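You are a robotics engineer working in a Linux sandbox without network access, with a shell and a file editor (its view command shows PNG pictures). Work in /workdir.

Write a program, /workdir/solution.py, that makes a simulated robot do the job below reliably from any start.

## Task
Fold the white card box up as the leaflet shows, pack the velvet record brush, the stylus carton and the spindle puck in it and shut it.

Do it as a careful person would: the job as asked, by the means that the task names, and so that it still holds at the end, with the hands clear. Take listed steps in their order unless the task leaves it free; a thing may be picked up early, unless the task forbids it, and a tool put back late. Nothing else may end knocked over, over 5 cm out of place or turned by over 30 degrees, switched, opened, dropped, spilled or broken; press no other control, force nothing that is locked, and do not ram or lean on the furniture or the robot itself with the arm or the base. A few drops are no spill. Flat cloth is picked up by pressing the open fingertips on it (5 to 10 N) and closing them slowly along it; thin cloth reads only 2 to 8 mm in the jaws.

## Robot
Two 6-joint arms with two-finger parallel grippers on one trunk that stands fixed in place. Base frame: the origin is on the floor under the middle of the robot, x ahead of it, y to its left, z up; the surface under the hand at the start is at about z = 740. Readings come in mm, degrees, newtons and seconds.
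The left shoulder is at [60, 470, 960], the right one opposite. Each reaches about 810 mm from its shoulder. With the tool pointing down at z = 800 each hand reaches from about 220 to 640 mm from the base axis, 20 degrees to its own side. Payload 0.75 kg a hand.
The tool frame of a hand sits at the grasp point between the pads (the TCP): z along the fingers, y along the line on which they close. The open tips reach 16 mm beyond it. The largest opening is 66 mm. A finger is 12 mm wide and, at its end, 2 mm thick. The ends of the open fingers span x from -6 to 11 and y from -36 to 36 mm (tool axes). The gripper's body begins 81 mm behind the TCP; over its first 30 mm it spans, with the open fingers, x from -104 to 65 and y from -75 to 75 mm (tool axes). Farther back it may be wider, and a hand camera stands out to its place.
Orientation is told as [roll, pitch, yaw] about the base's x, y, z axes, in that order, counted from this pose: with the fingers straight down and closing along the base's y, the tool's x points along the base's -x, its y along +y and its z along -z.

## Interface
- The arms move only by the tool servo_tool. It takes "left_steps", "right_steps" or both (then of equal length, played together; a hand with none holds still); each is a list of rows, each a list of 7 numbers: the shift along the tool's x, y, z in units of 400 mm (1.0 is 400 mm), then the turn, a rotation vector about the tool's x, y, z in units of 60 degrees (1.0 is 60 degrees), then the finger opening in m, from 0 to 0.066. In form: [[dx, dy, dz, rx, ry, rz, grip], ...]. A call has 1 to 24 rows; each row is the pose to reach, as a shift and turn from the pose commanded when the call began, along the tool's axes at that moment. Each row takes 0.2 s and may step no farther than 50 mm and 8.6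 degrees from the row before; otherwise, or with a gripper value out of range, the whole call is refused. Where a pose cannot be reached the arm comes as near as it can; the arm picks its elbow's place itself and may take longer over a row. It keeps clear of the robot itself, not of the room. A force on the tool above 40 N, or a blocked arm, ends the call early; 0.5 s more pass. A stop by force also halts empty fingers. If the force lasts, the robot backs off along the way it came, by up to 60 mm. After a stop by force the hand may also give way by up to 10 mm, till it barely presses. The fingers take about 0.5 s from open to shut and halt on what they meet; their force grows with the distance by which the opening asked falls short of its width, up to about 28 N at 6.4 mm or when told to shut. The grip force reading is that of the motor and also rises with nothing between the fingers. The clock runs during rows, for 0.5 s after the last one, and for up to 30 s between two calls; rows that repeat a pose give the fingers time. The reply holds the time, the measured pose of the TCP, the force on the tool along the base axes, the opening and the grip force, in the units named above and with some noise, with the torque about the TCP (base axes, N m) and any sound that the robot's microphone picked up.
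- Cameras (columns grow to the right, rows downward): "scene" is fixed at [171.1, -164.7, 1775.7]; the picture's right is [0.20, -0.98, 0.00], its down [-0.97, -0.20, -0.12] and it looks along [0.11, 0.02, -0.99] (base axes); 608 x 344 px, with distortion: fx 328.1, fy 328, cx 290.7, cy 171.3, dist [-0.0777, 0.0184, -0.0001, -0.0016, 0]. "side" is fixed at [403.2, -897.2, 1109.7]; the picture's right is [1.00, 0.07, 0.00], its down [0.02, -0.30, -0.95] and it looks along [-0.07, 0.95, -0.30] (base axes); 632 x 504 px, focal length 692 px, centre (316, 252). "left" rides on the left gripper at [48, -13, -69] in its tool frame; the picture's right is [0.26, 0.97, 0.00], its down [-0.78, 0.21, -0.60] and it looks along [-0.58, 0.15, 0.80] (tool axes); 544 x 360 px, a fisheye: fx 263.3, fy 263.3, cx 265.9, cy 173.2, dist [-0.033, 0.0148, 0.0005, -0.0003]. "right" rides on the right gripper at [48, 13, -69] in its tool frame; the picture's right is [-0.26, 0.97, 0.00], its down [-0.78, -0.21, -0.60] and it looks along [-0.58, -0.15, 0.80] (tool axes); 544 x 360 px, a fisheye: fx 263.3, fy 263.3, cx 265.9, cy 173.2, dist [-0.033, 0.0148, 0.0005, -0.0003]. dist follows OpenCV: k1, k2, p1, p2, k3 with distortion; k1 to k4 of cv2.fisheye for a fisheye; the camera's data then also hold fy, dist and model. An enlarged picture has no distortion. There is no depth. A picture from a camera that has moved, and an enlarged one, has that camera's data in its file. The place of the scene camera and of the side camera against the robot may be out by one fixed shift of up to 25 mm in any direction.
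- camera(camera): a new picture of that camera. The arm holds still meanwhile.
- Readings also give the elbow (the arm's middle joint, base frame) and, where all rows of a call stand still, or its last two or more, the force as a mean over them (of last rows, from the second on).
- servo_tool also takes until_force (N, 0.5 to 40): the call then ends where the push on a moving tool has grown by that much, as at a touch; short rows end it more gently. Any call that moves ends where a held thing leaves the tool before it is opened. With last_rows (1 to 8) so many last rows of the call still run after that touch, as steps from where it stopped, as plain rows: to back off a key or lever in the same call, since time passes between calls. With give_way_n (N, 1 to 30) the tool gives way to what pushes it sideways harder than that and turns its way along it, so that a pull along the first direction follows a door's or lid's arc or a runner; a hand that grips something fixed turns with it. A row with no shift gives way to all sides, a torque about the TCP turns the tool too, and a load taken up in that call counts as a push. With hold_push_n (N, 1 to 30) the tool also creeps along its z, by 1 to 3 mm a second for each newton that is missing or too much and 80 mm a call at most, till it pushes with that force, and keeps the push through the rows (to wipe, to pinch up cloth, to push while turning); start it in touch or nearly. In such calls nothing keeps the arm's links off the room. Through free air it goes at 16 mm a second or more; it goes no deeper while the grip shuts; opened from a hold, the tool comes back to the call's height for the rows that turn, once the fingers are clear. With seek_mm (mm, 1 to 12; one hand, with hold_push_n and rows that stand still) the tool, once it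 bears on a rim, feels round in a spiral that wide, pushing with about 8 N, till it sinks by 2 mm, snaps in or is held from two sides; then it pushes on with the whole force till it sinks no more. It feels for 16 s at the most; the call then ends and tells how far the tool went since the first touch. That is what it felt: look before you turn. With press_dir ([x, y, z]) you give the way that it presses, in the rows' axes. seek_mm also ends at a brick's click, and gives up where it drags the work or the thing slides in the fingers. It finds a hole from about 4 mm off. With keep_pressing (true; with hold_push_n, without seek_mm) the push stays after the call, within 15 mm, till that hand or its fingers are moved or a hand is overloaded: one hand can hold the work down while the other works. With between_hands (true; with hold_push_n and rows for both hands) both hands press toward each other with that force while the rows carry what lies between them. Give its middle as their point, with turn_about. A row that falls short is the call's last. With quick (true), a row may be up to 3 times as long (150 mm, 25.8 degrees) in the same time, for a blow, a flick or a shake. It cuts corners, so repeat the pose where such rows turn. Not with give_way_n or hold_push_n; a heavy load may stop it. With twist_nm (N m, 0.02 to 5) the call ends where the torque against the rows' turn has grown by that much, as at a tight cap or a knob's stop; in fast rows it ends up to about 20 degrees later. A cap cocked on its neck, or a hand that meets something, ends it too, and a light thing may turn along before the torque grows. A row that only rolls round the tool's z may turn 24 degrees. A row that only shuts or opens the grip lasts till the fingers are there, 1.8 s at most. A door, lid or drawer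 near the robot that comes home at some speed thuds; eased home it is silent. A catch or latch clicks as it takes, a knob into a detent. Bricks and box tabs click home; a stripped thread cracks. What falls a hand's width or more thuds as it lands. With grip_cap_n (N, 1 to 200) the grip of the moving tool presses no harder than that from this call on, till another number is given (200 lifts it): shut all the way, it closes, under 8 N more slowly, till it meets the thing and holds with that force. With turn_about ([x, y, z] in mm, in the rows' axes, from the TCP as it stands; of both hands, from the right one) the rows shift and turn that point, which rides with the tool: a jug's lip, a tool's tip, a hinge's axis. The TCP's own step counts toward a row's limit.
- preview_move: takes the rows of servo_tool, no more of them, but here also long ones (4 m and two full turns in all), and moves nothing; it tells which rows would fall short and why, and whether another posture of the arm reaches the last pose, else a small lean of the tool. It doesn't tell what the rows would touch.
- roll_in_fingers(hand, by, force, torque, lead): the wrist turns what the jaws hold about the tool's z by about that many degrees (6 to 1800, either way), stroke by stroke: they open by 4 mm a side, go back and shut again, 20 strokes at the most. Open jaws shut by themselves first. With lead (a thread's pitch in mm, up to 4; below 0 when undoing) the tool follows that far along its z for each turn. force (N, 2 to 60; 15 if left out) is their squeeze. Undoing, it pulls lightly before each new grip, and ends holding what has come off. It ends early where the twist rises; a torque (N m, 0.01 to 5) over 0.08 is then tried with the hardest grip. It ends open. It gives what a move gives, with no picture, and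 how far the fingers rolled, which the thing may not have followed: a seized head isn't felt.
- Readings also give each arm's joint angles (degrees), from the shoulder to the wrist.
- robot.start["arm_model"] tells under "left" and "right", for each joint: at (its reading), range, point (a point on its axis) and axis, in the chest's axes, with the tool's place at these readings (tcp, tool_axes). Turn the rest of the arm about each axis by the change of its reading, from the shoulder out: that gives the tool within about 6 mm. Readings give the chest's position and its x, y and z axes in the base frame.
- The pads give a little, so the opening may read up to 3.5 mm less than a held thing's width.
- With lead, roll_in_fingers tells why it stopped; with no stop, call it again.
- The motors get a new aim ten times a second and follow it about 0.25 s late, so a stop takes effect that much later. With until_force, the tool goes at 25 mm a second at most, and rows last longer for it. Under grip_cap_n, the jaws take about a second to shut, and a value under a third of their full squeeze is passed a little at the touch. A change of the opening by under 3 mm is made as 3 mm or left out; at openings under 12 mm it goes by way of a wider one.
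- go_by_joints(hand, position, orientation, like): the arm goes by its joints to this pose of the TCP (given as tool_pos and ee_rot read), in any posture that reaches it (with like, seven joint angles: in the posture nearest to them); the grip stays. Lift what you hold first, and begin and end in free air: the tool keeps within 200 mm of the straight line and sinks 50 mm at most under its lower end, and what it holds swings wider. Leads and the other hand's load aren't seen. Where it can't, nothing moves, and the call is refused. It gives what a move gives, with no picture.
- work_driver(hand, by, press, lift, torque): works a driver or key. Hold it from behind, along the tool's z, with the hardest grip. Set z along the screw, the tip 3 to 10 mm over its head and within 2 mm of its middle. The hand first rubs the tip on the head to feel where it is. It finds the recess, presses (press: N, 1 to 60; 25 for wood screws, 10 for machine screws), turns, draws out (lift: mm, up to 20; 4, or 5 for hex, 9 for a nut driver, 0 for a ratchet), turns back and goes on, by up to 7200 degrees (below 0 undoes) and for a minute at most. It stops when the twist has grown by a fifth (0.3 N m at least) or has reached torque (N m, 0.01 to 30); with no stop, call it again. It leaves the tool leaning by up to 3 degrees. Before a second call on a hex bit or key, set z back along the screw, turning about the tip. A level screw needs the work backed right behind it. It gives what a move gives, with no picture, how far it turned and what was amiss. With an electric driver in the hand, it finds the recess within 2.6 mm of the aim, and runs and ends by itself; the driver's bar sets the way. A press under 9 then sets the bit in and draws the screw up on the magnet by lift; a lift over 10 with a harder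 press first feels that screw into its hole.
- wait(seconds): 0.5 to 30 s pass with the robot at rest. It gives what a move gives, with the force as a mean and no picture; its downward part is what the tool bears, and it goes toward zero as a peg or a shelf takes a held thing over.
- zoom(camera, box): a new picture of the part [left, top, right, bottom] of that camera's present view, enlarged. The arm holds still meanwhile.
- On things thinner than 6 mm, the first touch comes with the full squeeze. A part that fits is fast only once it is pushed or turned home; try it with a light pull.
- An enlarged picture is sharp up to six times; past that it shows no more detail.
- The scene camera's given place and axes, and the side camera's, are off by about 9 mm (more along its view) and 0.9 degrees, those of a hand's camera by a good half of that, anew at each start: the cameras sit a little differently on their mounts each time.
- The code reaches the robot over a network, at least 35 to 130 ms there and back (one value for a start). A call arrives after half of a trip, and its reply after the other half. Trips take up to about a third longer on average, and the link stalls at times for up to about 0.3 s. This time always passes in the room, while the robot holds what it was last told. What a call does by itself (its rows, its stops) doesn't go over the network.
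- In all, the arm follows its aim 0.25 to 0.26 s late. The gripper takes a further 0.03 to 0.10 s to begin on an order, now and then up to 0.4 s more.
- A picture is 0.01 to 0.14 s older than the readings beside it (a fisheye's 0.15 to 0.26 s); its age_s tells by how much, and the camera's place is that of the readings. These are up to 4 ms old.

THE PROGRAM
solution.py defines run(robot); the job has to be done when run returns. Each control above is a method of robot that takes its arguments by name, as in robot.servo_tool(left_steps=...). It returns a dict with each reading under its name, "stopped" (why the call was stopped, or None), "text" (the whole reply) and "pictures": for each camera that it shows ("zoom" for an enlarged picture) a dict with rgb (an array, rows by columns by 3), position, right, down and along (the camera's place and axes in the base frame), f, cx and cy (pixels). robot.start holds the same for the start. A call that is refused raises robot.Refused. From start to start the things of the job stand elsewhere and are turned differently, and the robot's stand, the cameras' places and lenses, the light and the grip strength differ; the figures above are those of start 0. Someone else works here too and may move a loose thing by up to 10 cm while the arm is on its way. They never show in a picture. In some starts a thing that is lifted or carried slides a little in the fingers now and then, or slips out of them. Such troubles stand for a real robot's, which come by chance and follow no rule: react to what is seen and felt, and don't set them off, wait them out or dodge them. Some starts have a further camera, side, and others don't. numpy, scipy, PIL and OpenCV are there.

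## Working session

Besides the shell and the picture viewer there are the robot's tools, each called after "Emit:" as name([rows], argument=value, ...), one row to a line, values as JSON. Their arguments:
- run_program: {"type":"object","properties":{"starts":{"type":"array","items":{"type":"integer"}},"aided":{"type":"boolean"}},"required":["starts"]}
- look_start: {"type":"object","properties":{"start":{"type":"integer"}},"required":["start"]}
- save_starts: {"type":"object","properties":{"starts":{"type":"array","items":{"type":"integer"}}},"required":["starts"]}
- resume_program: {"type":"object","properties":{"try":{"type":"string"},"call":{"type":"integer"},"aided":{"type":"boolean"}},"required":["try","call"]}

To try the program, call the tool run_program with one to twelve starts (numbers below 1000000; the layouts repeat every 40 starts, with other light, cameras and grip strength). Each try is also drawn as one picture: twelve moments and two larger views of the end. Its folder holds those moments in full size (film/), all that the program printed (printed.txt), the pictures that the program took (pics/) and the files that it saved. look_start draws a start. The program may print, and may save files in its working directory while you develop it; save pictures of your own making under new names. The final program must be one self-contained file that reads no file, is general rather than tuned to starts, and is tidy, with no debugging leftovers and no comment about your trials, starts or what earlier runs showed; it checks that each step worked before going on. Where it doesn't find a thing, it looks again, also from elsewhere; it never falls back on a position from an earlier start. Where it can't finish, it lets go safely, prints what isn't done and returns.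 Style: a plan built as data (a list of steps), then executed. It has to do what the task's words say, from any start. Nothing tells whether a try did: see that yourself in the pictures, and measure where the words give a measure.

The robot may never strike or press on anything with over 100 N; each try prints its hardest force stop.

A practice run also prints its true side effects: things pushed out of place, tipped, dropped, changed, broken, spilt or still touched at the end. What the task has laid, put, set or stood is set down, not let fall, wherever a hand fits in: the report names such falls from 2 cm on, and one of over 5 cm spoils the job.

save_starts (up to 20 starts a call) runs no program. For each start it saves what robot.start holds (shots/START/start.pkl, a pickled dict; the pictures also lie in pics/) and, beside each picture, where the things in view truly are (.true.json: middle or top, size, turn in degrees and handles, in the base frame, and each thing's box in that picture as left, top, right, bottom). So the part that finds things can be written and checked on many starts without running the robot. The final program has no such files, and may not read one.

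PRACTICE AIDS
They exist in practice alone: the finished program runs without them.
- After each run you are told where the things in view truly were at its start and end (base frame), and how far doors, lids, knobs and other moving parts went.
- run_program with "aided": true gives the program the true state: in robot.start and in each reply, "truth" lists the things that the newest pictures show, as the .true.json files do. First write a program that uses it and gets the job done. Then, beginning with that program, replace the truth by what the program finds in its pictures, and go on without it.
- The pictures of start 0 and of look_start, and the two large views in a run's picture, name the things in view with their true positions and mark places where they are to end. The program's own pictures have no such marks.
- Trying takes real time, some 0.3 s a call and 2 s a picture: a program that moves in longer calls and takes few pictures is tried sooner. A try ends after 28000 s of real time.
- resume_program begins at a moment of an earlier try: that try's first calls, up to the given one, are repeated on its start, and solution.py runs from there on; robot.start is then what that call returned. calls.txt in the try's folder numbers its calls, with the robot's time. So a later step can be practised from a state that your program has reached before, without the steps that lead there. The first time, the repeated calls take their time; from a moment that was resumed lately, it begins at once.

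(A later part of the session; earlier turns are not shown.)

View /workdir/pics/a.png

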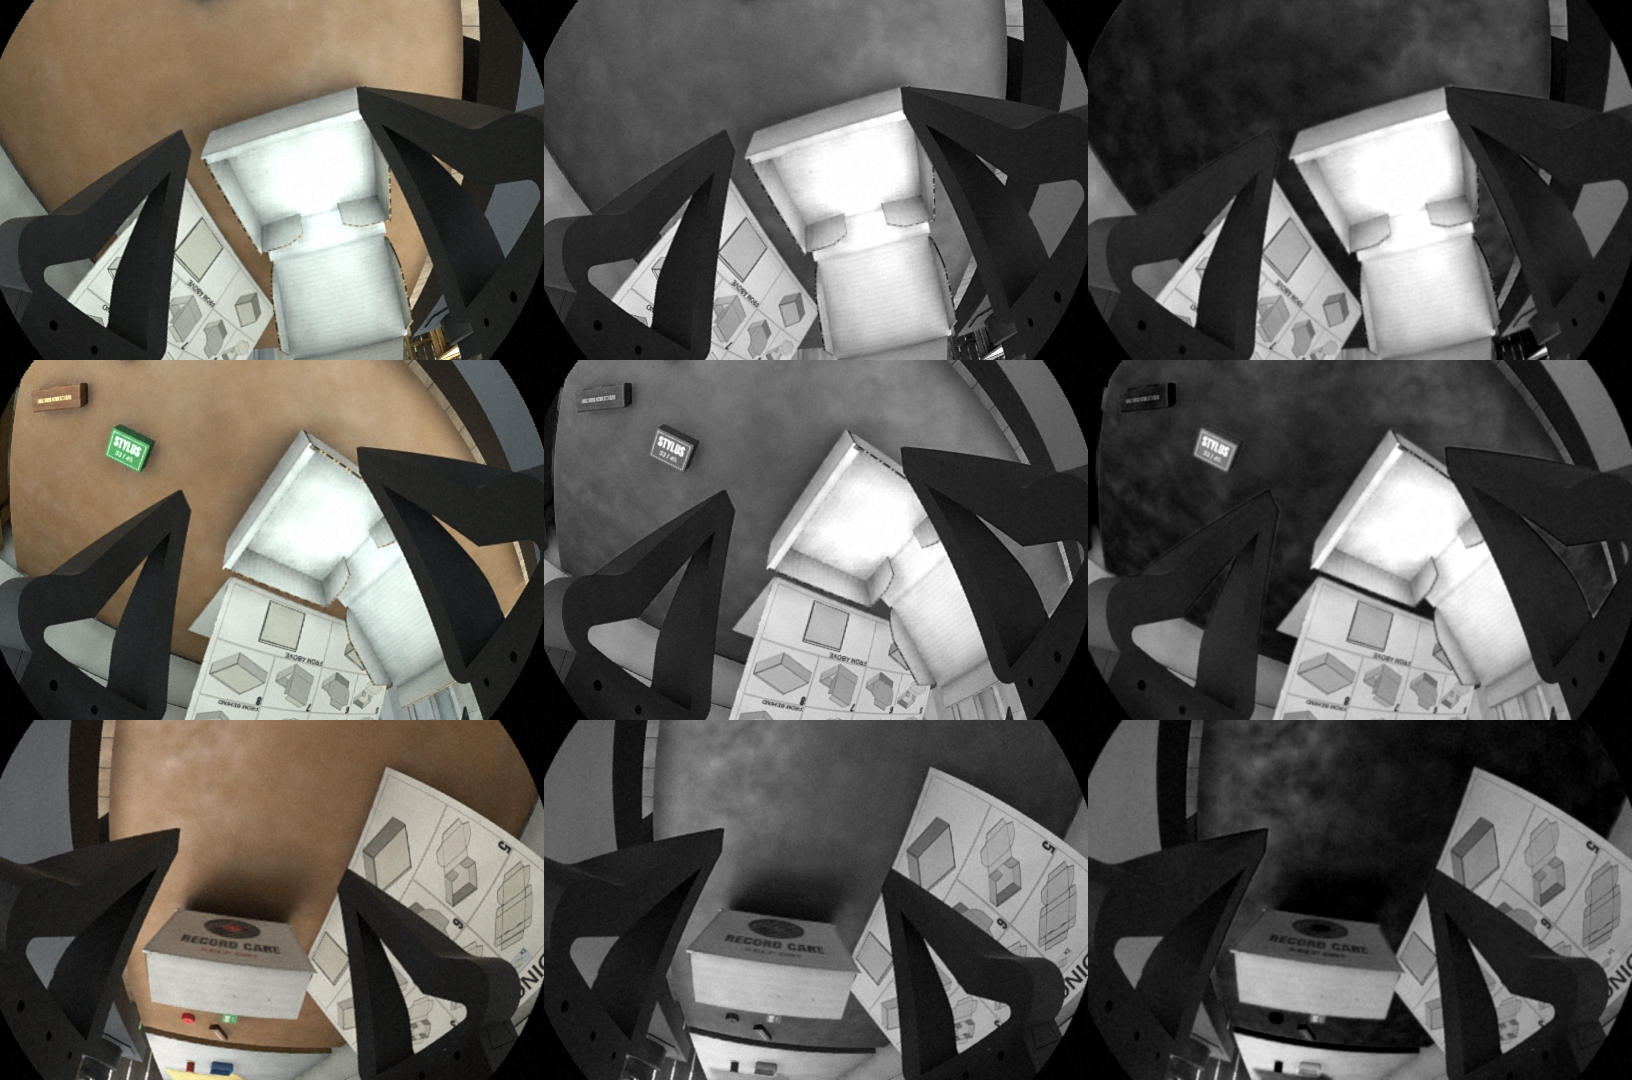

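```bash
cd /workdir; for n in 037 040 041 043 044 045 049 050 053; do echo "--- $n"; awk '/^def run/{f=1} f&&!/^STATE/' runs/${n}_start8/solution.py | cut -c1-250; done; echo; cut -c1-120 runs/040_start8/log.txt | head -62
```

```text
--- 037
def run(robot):
    A,_=start(robot); box=truebox(A)
    A.swing_to('right',Aim(box.frame(0,-260,150),DOWN,66)); A.swing_to('left',Aim(box.frame(0,50,130),DOWN,66))
    drag(A,'left',box.frame(0,50,3),box.frame(-25,62,3)); truebox(A,box); checkpoint(A,'pre')
    H=box.crease('left side'); A.swing_to('left',across(H,-40,95,0,66,v=-45,flip=-1))
    finish(A,'left',H,'left side',TRUTH['LS'],v=-45,flip=-1); truebox(A,box)
    H=box.crease('right side'); A.swing_to('left',across(H,-40,95,0,66,v=45))
    finish(A,'left',H,'right side',TRUTH['RS'],v=45); truebox(A,box); checkpoint(A,'sides')
--- 040
def run(robot):
    A,_=start(robot); box=truebox(A)
    H=box.crease('left side'); A.swing_to('left',across(H,-40,95,0,66,v=-45,flip=-1))
    finish(A,'left',H,'left side',TRUTH['LS'],v=-45,flip=-1,times=1); truebox(A,box)
    shift_item(A,'right','spindle puck',(330,-300))
    drag(A,'left',box.frame(0,60,3),box.frame(-7,8,3)); truebox(A,box); checkpoint(A,'sides')
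    holdat(A,'left',box.frame(0,45,3),-80,22,16); truebox(A,box)
    ear(A,'right',box,1,-1); ear(A,'right',box,-1,-1)
    unhold(A,'left'); A.swing_to('left',Aim(box.frame(0,200,150),DOWN,66)); truebox(A,box); checkpoint(A,'fe')
    holdat(A,'right',box.frame(0,-115,3),80,22,16); truebox(A,box)
    ear(A,'left',box,1,1); ear(A,'left',box,-1,1)
    unhold(A,'right');A.swing_to('left',Aim(box.frame(0,230,150),DOWN,66)); truebox(A,box); checkpoint(A,'be')
    H=box.crease('inner wall'); A.swing_to('right',across(H,-8,95,0,66,flip=-1))
    stroke(A,'right',H,'inner wall',0,30,dmax=4.5,flip=-1,v=-5); truebox(A,box); checkpoint(A,'s1')
--- 041
def run(robot):
    A,_=start(robot); box=truebox(A)
    A.move('right',A['right'].aim.moved(Z*80)); A.swing_to('right',Aim(box.frame(0,-230,120),DOWN,0))
    holdR(A,'left',box.frame(0,40,3),box.frame.axes@Rx(-32)@DOWN); truebox(A,box); checkpoint(A,'held')
    raise_front(A,'right',box,TRUTH['IW']+TRUTH['WT'])
    roll_over(A,'right',box); checkpoint(A,'rolled'); A.robot.camera(camera='right'); peek(A,'side',box.frame(0,-40,20),300)
--- 043
def run(robot):
    A,_=start(robot); box=truebox(A)
    roll_over(A,'right',box); checkpoint(A,'rolled'); A.robot.camera(camera='right'); peek(A,'side',box.frame(0,-40,20),300)
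--- 044
def run(robot):
    A,_=start(robot); box=truebox(A)
    unhold(A,'left'); A.swing_to('right',Aim(box.frame(0,-230,150),DOWN,0))
    fold(A,'left',box,'right wing',165)
    fold(A,'left',box,'left wing',165,flip=-1); checkpoint(A,'wings')
    fold(A,'left',box,'flap',108); truebox(A,box); checkpoint(A,'flap')
--- 045
def run(robot):
    A,_=start(robot); box=truebox(A); h='left'
    H=box.crease('flap'); A.swing_to(h,across(H,-8,95,0,66))
    for n,roll in enumerate((28,45,33)):
        stroke(A,h,H,'flap',max(TRUTH.get('FL',0),0),roll)
        truebox(A,box); H=box.crease('flap')
    A.move(h,across(H,-33,15,0,66),across(H,-33,95,0,66)); checkpoint(A,'flap')
    holdR(A,'right',box.frame(0,-5,3),box.frame.axes@Rx(20)@DOWN)
    sweep1(A,box); truebox(A,box); checkpoint(A,'lidup')
--- 049
def run(robot):
    A,_=start(robot); box=truebox(A); h='left'
    hook(A,box.frame); ear3(A,h,box,1,1); ear3(A,h,box,-1,1); truebox(A,box); checkpoint(A,'ears')
    sweep1(A,box); unhook(A,box.frame); truebox(A,box); checkpoint(A,'lidup')
    if TRUTH['BW']<30: return
    lower_lid(A,box); truebox(A,box); checkpoint(A,'low')
    if TRUTH['BW']<80: return
    tuck(A,box); truebox(A,box)
--- 050
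def run(robot):
    A,_=start(robot); box=truebox(A); h='left'
    sweep1(A,box); unhook(A,box.frame); truebox(A,box); checkpoint(A,'lidup')
    if TRUTH['BW']<30: return
    lower_lid(A,box); truebox(A,box); checkpoint(A,'low')
    if TRUTH['BW']<80: return
    tuck(A,box); truebox(A,box)
--- 053
def run(robot):
    A,_=start(robot); box=truebox(A); h='left'
    lower_lid(A,box); truebox(A,box); checkpoint(A,'low')
    tuck(A,box); truebox(A,box)

press l [-44.1 -45.6   1.1] err [-0.1 -0.6 -0.4] F [-3  6 24] op 65.3 0.0 | box=(397, 70, 741, 8, 0) LS=77.3
rolled l [-44.1 -44.6   3.3] err [-0.   1.1  1.4] F [ 7 -5 17] op 64.0 0.0 | LS=94.7
shut w 31 l [-39.1 -47.6   3.2] err [ 4.9 -1.9  1.3] F [ 12 -11  21] op 28.7 0.1 | box=(397, 71, 741, 8, 0) LS=132.6
shut w 18 l [-41.4 -46.    3. ] err [ 2.6 -0.4  1.1] F [ 15 -11  21] op 21.1 14.7 | box=(399, 69, 741, 8, 0) LS=145.6 LB
dwell l [-42.1 -46.1   2.9] err [ 2.  -0.5  1. ] F [12 -6 21] op 19.1 5.5 | box=(400, 69, 741, 8, 0) LS=149.4 LBE=-39.0 
let go l [-37.3 -45.7  81.8] err [ 0.8 -0.1 -0.1] F [ 0  0 -6] op 66.0 0.0 | box=(402, 68, 742, 8, 0) LS=88.8 LBE=-19.3 
grip r [ 464.6 -150.4  743. ] err [-0.4 -0.4 -1. ] F [5 3 6] op 37.3 6.7 | 
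hold l [392.5 129.3 743. ] err [-1.5  1.7 -0. ] F [ 0  2 20] op 0.0 19.7 | box=(403, 67, 741, 8, 0)
dragged l [392.6  75.7 743.1] err [-0.  -1.1  0.2] F [-6 14 14] op 0.0 19.8 | box=(403, 14, 741, 8, 0)
== checkpoint sides call 158 t=389.5
hold l [397.4  56.8 743.3] err [ 0.2 -1.   0.3] F [ 6 -7 14] op 0.0 19.2 | box=(403, 13, 741, 8, 0)
beside r [ 124.8 -112.7    9.1] err [-1.2 -0.7 -1.9] F [-1 -1  3] op 66.0 0.1 | box=(403, 14, 741, 8, 0) RFE=-31.5 RS=90
pass1 r [ 50.8 -78.4  10.7] err [ 1.8 -2.  -0.3] F [-10  -8   3] op 66.0 0.0 | RFE=90.1 RS=88.8
free r [  86.  -137.3   13.4] err [1.  0.7 2.4] F [12  7 -5] op 66.0 0.0 | RFE=44.2 RS=88.7
pass2 r [ 56.1 -59.   10.7] err [ 1.1 -1.4 -0.3] F [-16 -10   2] op 66.0 0.0 | RFE=117.7 RS=87.1
near r [ 57.6 -58.6  12.4] err [ 2.5 -1.   1.4] F [19  9 -6] op 35.0 0.5 | RFE=119.7 RS=83.7
squeezed 17 r [ 74.1 -46.6  10.8] err [ 2.7 -3.1 -0.2] F [-14 -10   1] op 16.2 0.6 | RFE=155.2 RS=90.9
back r [ 52.7 -92.   13.2] err [0.9 0.6 2.2] F [15  9 -5] op 66.0 0.0 | RFE=85.8 RS=86.6
done r [  53.5 -105.1   88.6] err [ 1.5 -0.1  3.6] F [ 2  1 -5] op 66.0 0.0 | RFE=85.8 RS=86.6
beside r [-127.4 -112.6   10.3] err [-1.4 -0.6 -0.7] F [1 2 3] op 66.0 0.1 | box=(403, 15, 741, 8, 0) LFE=-19.3 LS=88.6
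pass1 r [-47.8 -78.4  10.3] err [ 1.2 -2.  -0.7] F [-9 -7  3] op 66.0 0.1 | box=(402, 15, 741, 8, 0) LFE=90.6 LS=88.6
free r [ -85.1 -138.4   12. ] err [-0.1 -0.4  1. ] F [ 8  6 -4] op 66.0 0.0 | LFE=44.4 LS=87.9
pass2 r [-55.1 -58.1   9.1] err [-0.1 -0.4 -1.9] F [-8 -9  2] op 66.0 0.0 | LFE=125.6 LS=86.4
near r [-52.9 -58.    8.9] err [ 2.2 -0.4 -2.1] F [-5 -5  4] op 38.6 0.1 | LFE=123.5 LS=85.0
squeezed 17 r [-71.  -43.1   9.5] err [ 0.4  0.4 -1.5] F [-4 -5  3] op 16.2 0.3 | LFE=159.6 LS=88.7
back r [-52.  -91.3  11. ] err [-0.2  1.3  0. ] F [ 8  7 -5] op 66.0 0.2 | LFE=87.4 LS=85.3
done r [ -52.4 -105.2   83.6] err [-0.4 -0.2 -1.4] F [-2  0 -6] op 66.0 0.1 | LFE=87.4 LS=85.3
== checkpoint fe call 189 t=463.7
hold r [421.  -99.7 742.9] err [ 2.4 -0.2 -0.1] F [ 5  6 14] op 0.0 12.5 | 
beside l [126.5 113.1  11.9] err [0.5 1.1 0.9] F [ 1 -2  4] op 66.0 0.0 | RBE=-31.5 RS=86.6
pass1 l [49.7 77.6 10.3] err [ 0.7  1.2 -0.7] F [-7 10  3] op 66.0 0.0 | RBE=93.8 RS=87.6
free l [ 85.6 137.4  11.3] err [ 0.6 -0.6  0.3] F [ 5 -6 -6] op 66.0 0.0 | RBE=46.0 RS=87.6
pass2 l [55.3 58.8 10.4] err [ 0.3  1.2 -0.6] F [-8 10  4] op 66.0 0.1 | RBE=123.2 RS=87.6
near l [55.5 58.5 10.4] err [ 0.5  0.9 -0.6] F [10 -9 -6] op 35.0 0.0 | box=(402, 14, 742, 8, 0) RBE=123.5 RS=86.6
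squeezed 17 l [71.4 43.5 10.2] err [-0.  -0.1 -0.8] F [-6  7  1] op 16.5 0.1 | box=(401, 13, 742, 8, 0) RBE=159.2 RS=89.
back l [52.7 92.7 11. ] err [ 0.9  0.1 -0. ] F [ 8 -9 -7] op 66.0 0.1 | RBE=88.2 RS=87.9
done l [ 51.  105.9  83.9] err [-1.   0.9 -1.1] F [ 5 -4 -5] op 66.0 0.1 | RBE=88.2 RS=87.9
beside l [-127.5  112.1   10.6] err [-1.5  0.1 -0.4] F [0 0 3] op 66.0 0.1 | LBE=-19.3 LS=85.3
pass1 l [-48.4  78.7  10.3] err [ 0.6  2.3 -0.7] F [-6 10  4] op 66.0 0.0 | LBE=90.1 LS=86.9
free l [-85.5 137.2  11. ] err [-0.5 -0.8  0. ] F [ 5 -8 -6] op 66.0 0.1 | LBE=44.1
pass2 l [-54.6  59.9  10.4] err [ 0.5  2.2 -0.6] F [-3  9  3] op 66.0 0.1 | LBE=120.4 LS=85.7
near l [-53.2  58.   10.9] err [ 1.9  0.3 -0.1] F [-4  8  4] op 37.6 0.5 | LBE=121.6 LS=84.0
squeezed 17 l [-70.7  45.2   9.8] err [ 0.6  1.6 -1.2] F [-3  7  3] op 18.5 0.1 | LBE=155.6 LS=87.4
back l [-52.6  92.   11.4] err [-0.8 -0.6  0.4] F [ 4 -9 -6] op 66.0 0.0 | LBE=86.2 LS=86.0
done l [-52.1 104.6  85.2] err [-0.1 -0.4  0.2] F [ 3 -6 -6] op 66.0 0.0 | LBE=86.2 LS=86.0
== checkpoint be call 220 t=539.9
press r [-4.1 -6.8  1.4] err [ 0.4 -1.8 -0.1] F [ 0  3 21] op 66.0 0.0 | 
closed r [-3.9 -7.1  1.4] err [ 0.2 -0.2 -0. ] F [ 6 -6 19] op 54.1 9.6 | IW=0.2
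rolled 35 w 55 r [-4.  -5.9  2.7] err [0.1 0.9 0.7] F [ 9 -8 22] op 53.1 9.8 | IW=24.9 WT=10.2 LFE=88.3
let go r [-1.9 -5.4 11.7] err [0.2 1.4 1.7] F [-7 10 -4] op 65.7 0.1 | IW=6.3 WT=0.4 LFE=87.6
== checkpoint s1 call 230 t=557.8
```

```bash
cd /workdir; cut -c1-130 runs/041_start8/log.txt | head -8; echo; cut -c1-130 runs/043_start8/log.txt; echo;  cut -c1-130 runs/044_start8/log.txt | grep -v -e press -e closed | head -24; cut -c1-130 runs/045_start8/log.txt | grep -v -e press -e closed | head -6; echo;  cut -c1-130 runs/050_start8/log.txt | head -14; echo; cut -c1-130 runs/053_start8/log.txt | grep -v '^    l'
```

```text
hold l [396.9  52.6 743.8] err [ 0.3 -0.9  0.8] F [ 2 -3 14] op 0.0 14.1 | box=(402, 14, 741, 8, 0) LBE=86.8
== checkpoint held call 237 t=569.4
before r [  -0.3 -203.4    5.6] err [-0.3  0.5 -0.4] F [5 0 5] op 0.0 19.1 | box=(402, 15, 741, 8, 0) IW=7.2 WT=0.0 RS=87.8 LS=86.
raised r [  1.7 -62.7  94.6] err [ 1.7 -2.2  1.5] F [-12 -12   0] op 0.0 18.9 | IW=19.0 WT=9.5 FW=90.4 RS=87.4 RFE=90.0 LS=86.5 LF
== checkpoint up call 242 t=584.5
open r [  1.6 -62.5  96.1] err [ 1.6 -2.   2.9] F [14 10  1] op 49.8 0.0 | IW=19.3 WT=9.6 FW=90.4 RS=87.4 RFE=90.0 LS=86.5 LFE=90.
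-54,84 r [  2.3 -54.5  89.1] err [ 2.3 -0.5  5.1] F [-10 -11   4] op 49.8 0.0 | IW=26.7 WT=16.2 FW=90.5 RFE=90.1 LFE=90.1 RS=87.4 
-49,74 r [  2.3 -47.5  80.5] err [2.3 1.5 6.5] F [-10  -9   5] op 46.9 0.1 | IW=30.2 WT=28.1 FW=90.5 RFE=90.1 LFE=90.4 RS=87.4 LS=

open r [  1.2 -63.1  96.4] err [ 1.2 -1.9  3.3] F [13 10  0] op 55.8 0.0 | IW=19.2 WT=9.5 FW=90.4
down r [ -1.2 -49.9  26.9] err [-1.2  1.1  2.9] F [2 2 8] op 33.0 2.5 | IW=43.0 WT=97.2 FW=88.5 RS=90.0 LS=90.0
down r [  0.9 -60.5  21. ] err [0.9 1.5 7. ] F [-16 -15   9] op 22.4 8.1 | IW=62.8 FW=89.0 WT=96.8
== checkpoint down call 246 t=594.1
squeeze r [  0.6 -82.5  23.1] err [0.6 0.8 8.1] F [11  9  0] op 20.5 20.4 | IW=72.5 FW=89.3 WT=89.6 RFE=89.6 LFE=89.6
rock 6 r [  0.5 -80.7  22.5] err [0.5 2.6 7.5] F [5 2 2] op 8.9 24.9 | IW=109.8 FW=90.0 WT=70.2 LS=89.6
!! heard click, click
rock -6 r [  1.2 -81.3  22.8] err [1.2 2.  7.8] F [-14 -14   8] op 8.9 24.9 | box=(402, 16, 741, 8, 0) IW=100.3 FW=90.5 WT=80.1 RF
rock 6 r [  0.8 -81.1  21. ] err [0.8 2.2 6. ] F [12 11 -2] op 9.2 25.5 | IW=100.3 FW=89.6 WT=80.1 RFE=89.6 LFE=89.6
rock -6 r [  1.2 -81.5  21.6] err [1.2 1.8 6.6] F [-12 -12   7] op 8.9 24.8 | box=(402, 15, 741, 8, 0) IW=99.7 FW=90.4 WT=80.7 RFE
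rock 6 r [  0.6 -81.4  19.6] err [0.6 1.9 4.6] F [15 13 -2] op 9.2 25.3 | IW=99.8 FW=89.6 WT=80.6 RFE=89.6 LFE=89.6
rock -6 r [  0.2 -81.8  20.1] err [0.2 1.5 5.1] F [-14 -12   7] op 8.9 24.4 | box=(401, 15, 741, 8, 0) IW=99.3 FW=90.4 WT=81.2 RFE
open r [ -0.1 -90.4  17. ] err [-0.1 -0.4  2. ] F [11 10 -4] op 30.0 0.0 | IW=98.3 FW=89.5 WT=80.8 RFE=89.6 LFE=89.6
up r [  0.2 -89.9 107.1] err [0.2 0.1 2.1] F [-1  1 -6] op 30.0 0.0 | WT=80.8 IW=98.3 FW=89.5
== checkpoint rolled call 255 t=609.2

rolled 42 w 58 l [-13.4   2.5   2.6] err [3.1 1.7 0.2] F [ 6 -3  9] op 50.2 0.1 | box=(400, 15, 742, 8, 0) RW=16.6
let go l [-14.8  -0.1  10.5] err [-0.3 -1.   0.2] F [-9  5  2] op 66.0 0.0 | box=(398, 15, 742, 9, 0) RW=16.6
  box [397.9  14.6] 8.6
rolled 79 w 49 l [-16.7   1.5   2.8] err [1.  0.7 0.3] F [ 2  1 26] op 46.9 5.2 | RW=82.1
let go l [-16.2   1.7   9.1] err [-0.5  1.  -1.5] F [-8  6  2] op 66.0 0.1 | box=(398, 15, 742, 9, 0) RW=40.3
  box [398.   14.6] 8.6
rolled 135 w 17 l [-25.2   0.6   2.6] err [0.3 1.  0. ] F [ 3 -2 22] op 10.9 0.0 | RW=155.6
shut w 8 l [-25.2   0.9   2.4] err [ 0.3  1.2 -0.2] F [ 4 -2 20] op 9.2 14.2 | box=(398, 15, 742, 8, 0) RW=159.1
dwell l [-25.2   0.9   2.4] err [ 0.3  1.3 -0.2] F [ 5 -2 21] op 9.2 14.5 | RW=159.2
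let go l [-25.2  -0.7  10.3] err [-1.7 -0.3 -0.3] F [-8  6  2] op 66.0 0.1 | box=(397, 15, 742, 9, 0) RW=92.1
  box [397.5  15.3] 8.6
rest l [-34.1  -1.7  94.9] err [-1.1 -1.7 -0.1] F [ 1  0 -5] op 66.0 0.0 | RW=92.1
rolled 42 w 57 l [-10.4   0.4   2.4] err [4.5 0.5 0.4] F [ 7 -4 20] op 52.5 6.9 | LW=40.4
let go l [-13.8   1.3  10.8] err [-0.8  1.4  0.8] F [-5  7 -6] op 66.0 0.0 | box=(397, 15, 742, 8, 0) LW=15.8
  box [397.1  14.5] 8.4
rolled 79 w 50 l [-16.7   0.5   3.5] err [2.5 0.4 1.6] F [ 8 -6 20] op 47.5 5.8 | LW=78.1
let go l [-16.7   0.9  10.6] err [0.5 0.8 0.7] F [-4  8 -5] op 66.0 0.0 | box=(393, 9, 742, 6, 0) LW=38.5
  box [393.3   8.8] 6.1
rolled 135 w 17 l [-23.8   1.7   3.6] err [2.  0.8 1.5] F [ 6 -3 15] op 10.2 1.1 | LW=151.8
shut w 8 l [-22.5   1.7   4.9] err [3.4 0.8 2.8] F [13 -6 20] op 7.3 17.0 | LW=153.3
dwell l [-22.5   1.8   4.8] err [3.3 0.9 2.8] F [11 -6 19] op 7.3 17.4 | LW=153.3
let go l [-25.    1.6  11.1] err [-1.2  0.6  1. ] F [-6  7 -5] op 66.0 0.0 | box=(392, 7, 742, 5, 0) LW=87.5
  box [392.1   6.5] 4.8
rest l [-32.9  -0.3  94.6] err [ 0.1 -0.3 -0.4] F [ 0  0 -7] op 66.0 0.0 | LW=87.5
rolled 42 w 57 l [-11.8   0.8   2.2] err [ 4.6  0.5 -0.4] F [ 7  5 21] op 53.1 6.4 | FL=40.3
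let go l [-15.6   0.3  11.2] err [-1.2 -0.   0.6] F [-6 -7 -6] op 65.7 0.1 | box=(392, 6, 742, 5, 0) FL=15.7
rolled 80 w 50 l [-18.4   2.    3.1] err [1.4 1.1 0.7] F [ 8  7 20] op 47.9 4.5 | FL=81.1
let go l [-17.9  -0.6  11.2] err [-0.1 -1.5  0.8] F [-4 -6 -5] op 66.0 0.1 | box=(396, 5, 742, 5, 0) FL=39.4
rolled 105 w 35 l [-24.5   1.    2.4] err [1.6 1.3 0.1] F [ 5  2 16] op 28.7 0.0 | FL=109.9
let go l [-23.8   0.1  10.6] err [0.3 0.4 0.3] F [-6 -7 -4] op 66.0 0.2 | FL=55.5

pass1 l [  2.  228.8 131.1] err [2.  1.2 0.4] F [ 1  1 -6] op 0.0 0.1 | box=(398, 3, 741, 4, 0) WT=82.9 IW=96.3 LID=39.6
off l [  1.6 294.8  55.7] err [ 1.6 -0.5  2.9] F [ 5 -2 -3] op 0.0 0.1 | box=(398, 3, 742, 4, 0) LID=14.0
pass2 l [  0.7 134.7 167.9] err [0.7 0.6 0.7] F [-7  7  1] op 0.0 0.1 | box=(397, 3, 742, 4, 0) LID=45.0 BW=40.2
(38, 48, 80) l [  2.4 132.5 115.1] err [2.4 0.9 1.2] F [1 2 5] op 0.0 0.1 | box=(397, 3, 741, 4, 0) LID=45.8 IW=95.9 BW=39.0
(38, 48, 25) l [  1.8 129.1  59.6] err [1.8 1.3 0.6] F [-7  7  6] op 0.0 0.0 | WT=83.4 LID=42.0 BW=39.1 FL=55.1
(50, 44, 25) l [  2.  118.3  66.6] err [ 2.   1.6 -0.5] F [ 1  2 -6] op 0.0 0.1 | box=(397, 3, 742, 4, 0) LID=38.4 BW=50.0
(62, 42, 25) l [  1.7 104.9  72.9] err [ 1.7  1.8 -0.1] F [-1  4 -6] op 0.0 0.0 | LID=37.2 BW=61.6
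(76, 42, 25) l [ 3.1 86.3 77.2] err [3.1 1.  1.5] F [-6  7  4] op 0.0 0.0 | box=(397, 3, 741, 4, 0) LID=37.1 BW=75.8
(91, 44, 25) l [ 2.3 66.5 75.2] err [2.3 1.2 1.9] F [-6 10  5] op 0.0 0.1 | LID=36.9 BW=90.7
dwell l [ 2.2 66.1 74.9] err [2.2 0.8 1.7] F [-5  8  4] op 0.0 0.0 | box=(397, 3, 742, 4, 0) LID=37.9 BW=90.7
back l [  1.2 127.6  64.4] err [ 1.2 -0.5  0.8] F [ 1 -1  4] op 0.0 0.1 | box=(397, 3, 741, 4, 0) LID=25.2 BW=52.4
free l [  1.  187.2  74.5] err [ 1.  -0.9  1. ] F [ 7 -5 -6] op 0.0 0.1 | LID=22.4 BW=41.3
== checkpoint lidup call 386 t=867.1
hook r [ -0.8 -76.3  55.4] err [-0.8 -0.3 -0.9] F [ 4  1 12] op 15.8 4.8 | box=(397, 4, 741, 4, 0) FW=89.9

hook r [  0.2 -76.7  55.5] err [ 0.2 -0.7 -0.8] F [ 4  2 10] op 15.8 4.5 | box=(397, 3, 742, 4, 0)
touch l [  1.9 144.7  81.7] err [ 1.9 -0.8  3.1] F [-7  8  7] op 59.7 0.0 | box=(397, 3, 741, 4, 0) LID=38.4 BW=33.9
55 l [ 0.9 45.4 84.7] err [0.9 1.1 1.4] F [-6  9  5] op 59.7 0.1 | box=(397, 3, 742, 4, 0) BW=90.7 LID=50.8
unhooked l [ 0.6 43.3 85.5] err [ 0.6 -1.   2.3] F [-5  8  5] op 60.1 0.4 | box=(397, 0, 741, 4, 0) BW=90.7 LID=48.9
63 l [ 1.  39.6 82.2] err [ 1.  -1.1  4.6] F [-5  8  7] op 60.1 0.8 | box=(398, -1, 741, 3, 0) BW=90.7 LID=54.2
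== checkpoint low call 397 t=884.5
r 47.1480722393479
21 l [ 1.6 39.  74.6] err [ 0.7 -0.3  1.8] F [-5  5  6] op 52.5 0.1 | box=(398, -4, 741, 3, 0) BW=90.7 LID=64.2 FL=55.1
touch r [  0.7 -85.8 105.7] err [ 0.7  0.2 -0.6] F [-9 -5  2] op 0.0 19.7 | FL=55.1 BW=90.7 LID=64.6
22,70 r [  0.4 -83.   89.9] err [ 0.4  0.8 -1. ] F [ 2 -1  4] op 0.0 19.2 | box=(397, -4, 741, 3, 0) FL=62.8 BW=90.6 LID=69.1
22,85 r [  0.5 -76.5  85.9] err [ 0.5  1.  -0.3] F [-8 -7  3] op 0.0 19.1 | box=(397, -5, 741, 3, 0) FL=81.6 BW=90.1 LID=69.2
22,100 r [  1.7 -69.3  84.4] err [1.7 1.  1.1] F [-7 -9  3] op 0.0 19.5 | FL=98.2 BW=90.1 LID=69.3
21,112 r [  1.6 -64.7  80.3] err [ 1.6 -0.2  0.6] F [ -8 -10   2] op 0.0 19.7 | FL=108.1 BW=88.8 LID=71.9
17,110 r [  0.2 -66.6  69.2] err [ 0.2  0.4 -0.3] F [ 2 -3  4] op 0.0 19.2 | box=(396, -5, 741, 3, 0) FL=108.2 BW=88.8 LID=76.2
14,106 r [ -0.2 -69.3  60.3] err [-0.2  0.5 -0.2] F [ 3 -2  4] op 0.0 19.4 | FL=104.9 BW=89.5 LID=78.8
== checkpoint in call 410 t=901.9
off r [  0.4 -84.4  62. ] err [ 0.4 -0.7 -0.4] F [ 9  6 -5] op 0.0 19.6 | box=(397, -5, 741, 3, 0) FL=94.8 BW=88.6 LID=81.2
8 l [-1.3 37.4 60.8] err [-2.2  1.1 -1.8] F [-7  8  4] op 52.8 0.1 | BW=87.7 LID=86.6 RBE=94.0 LBE=93.7 FL=91.7
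4 l [-2.2 37.5 54.5] err [-3.1  1.7 -4.8] F [-6  6  4] op 52.8 0.6 | box=(396, -4, 741, 3, 0) BW=87.7 LID=94.3 RBE=89.5 LBE=89.5 F
0 l [-2.2 37.  53.8] err [-3.1  1.3 -2.2] F [-7  9  8] op 52.8 0.9 | BW=88.5 LID=94.0 LBE=89.9 FL=85.9 RW=91.5
-3 l [-2.2 34.9 53.9] err [-3.1 -0.7  0.4] F [-4  5 13] op 53.1 1.3 | BW=90.3 LID=92.2 FL=88.0
eased l [ 1.9 38.  60.7] err [1.1 0.3 1.2] F [ 1 -1 -6] op 52.5 0.1 | box=(396, -4, 742, 3, 0) BW=87.8 LID=94.7 RBE=90.0 FL=85.1
free l [  0.5  67.5 120.2] err [-0.4 -0.1  0.7] F [ 7 -9 -4] op 52.5 0.0 | BW=87.8 FL=85.1 LID=94.7
later l [  0.4  68.9 121.2] err [-0.5  1.3  1.7] F [ 4 -5 -4] op 52.5 0.0 | BW=87.8 FL=85.1 LID=94.7
```

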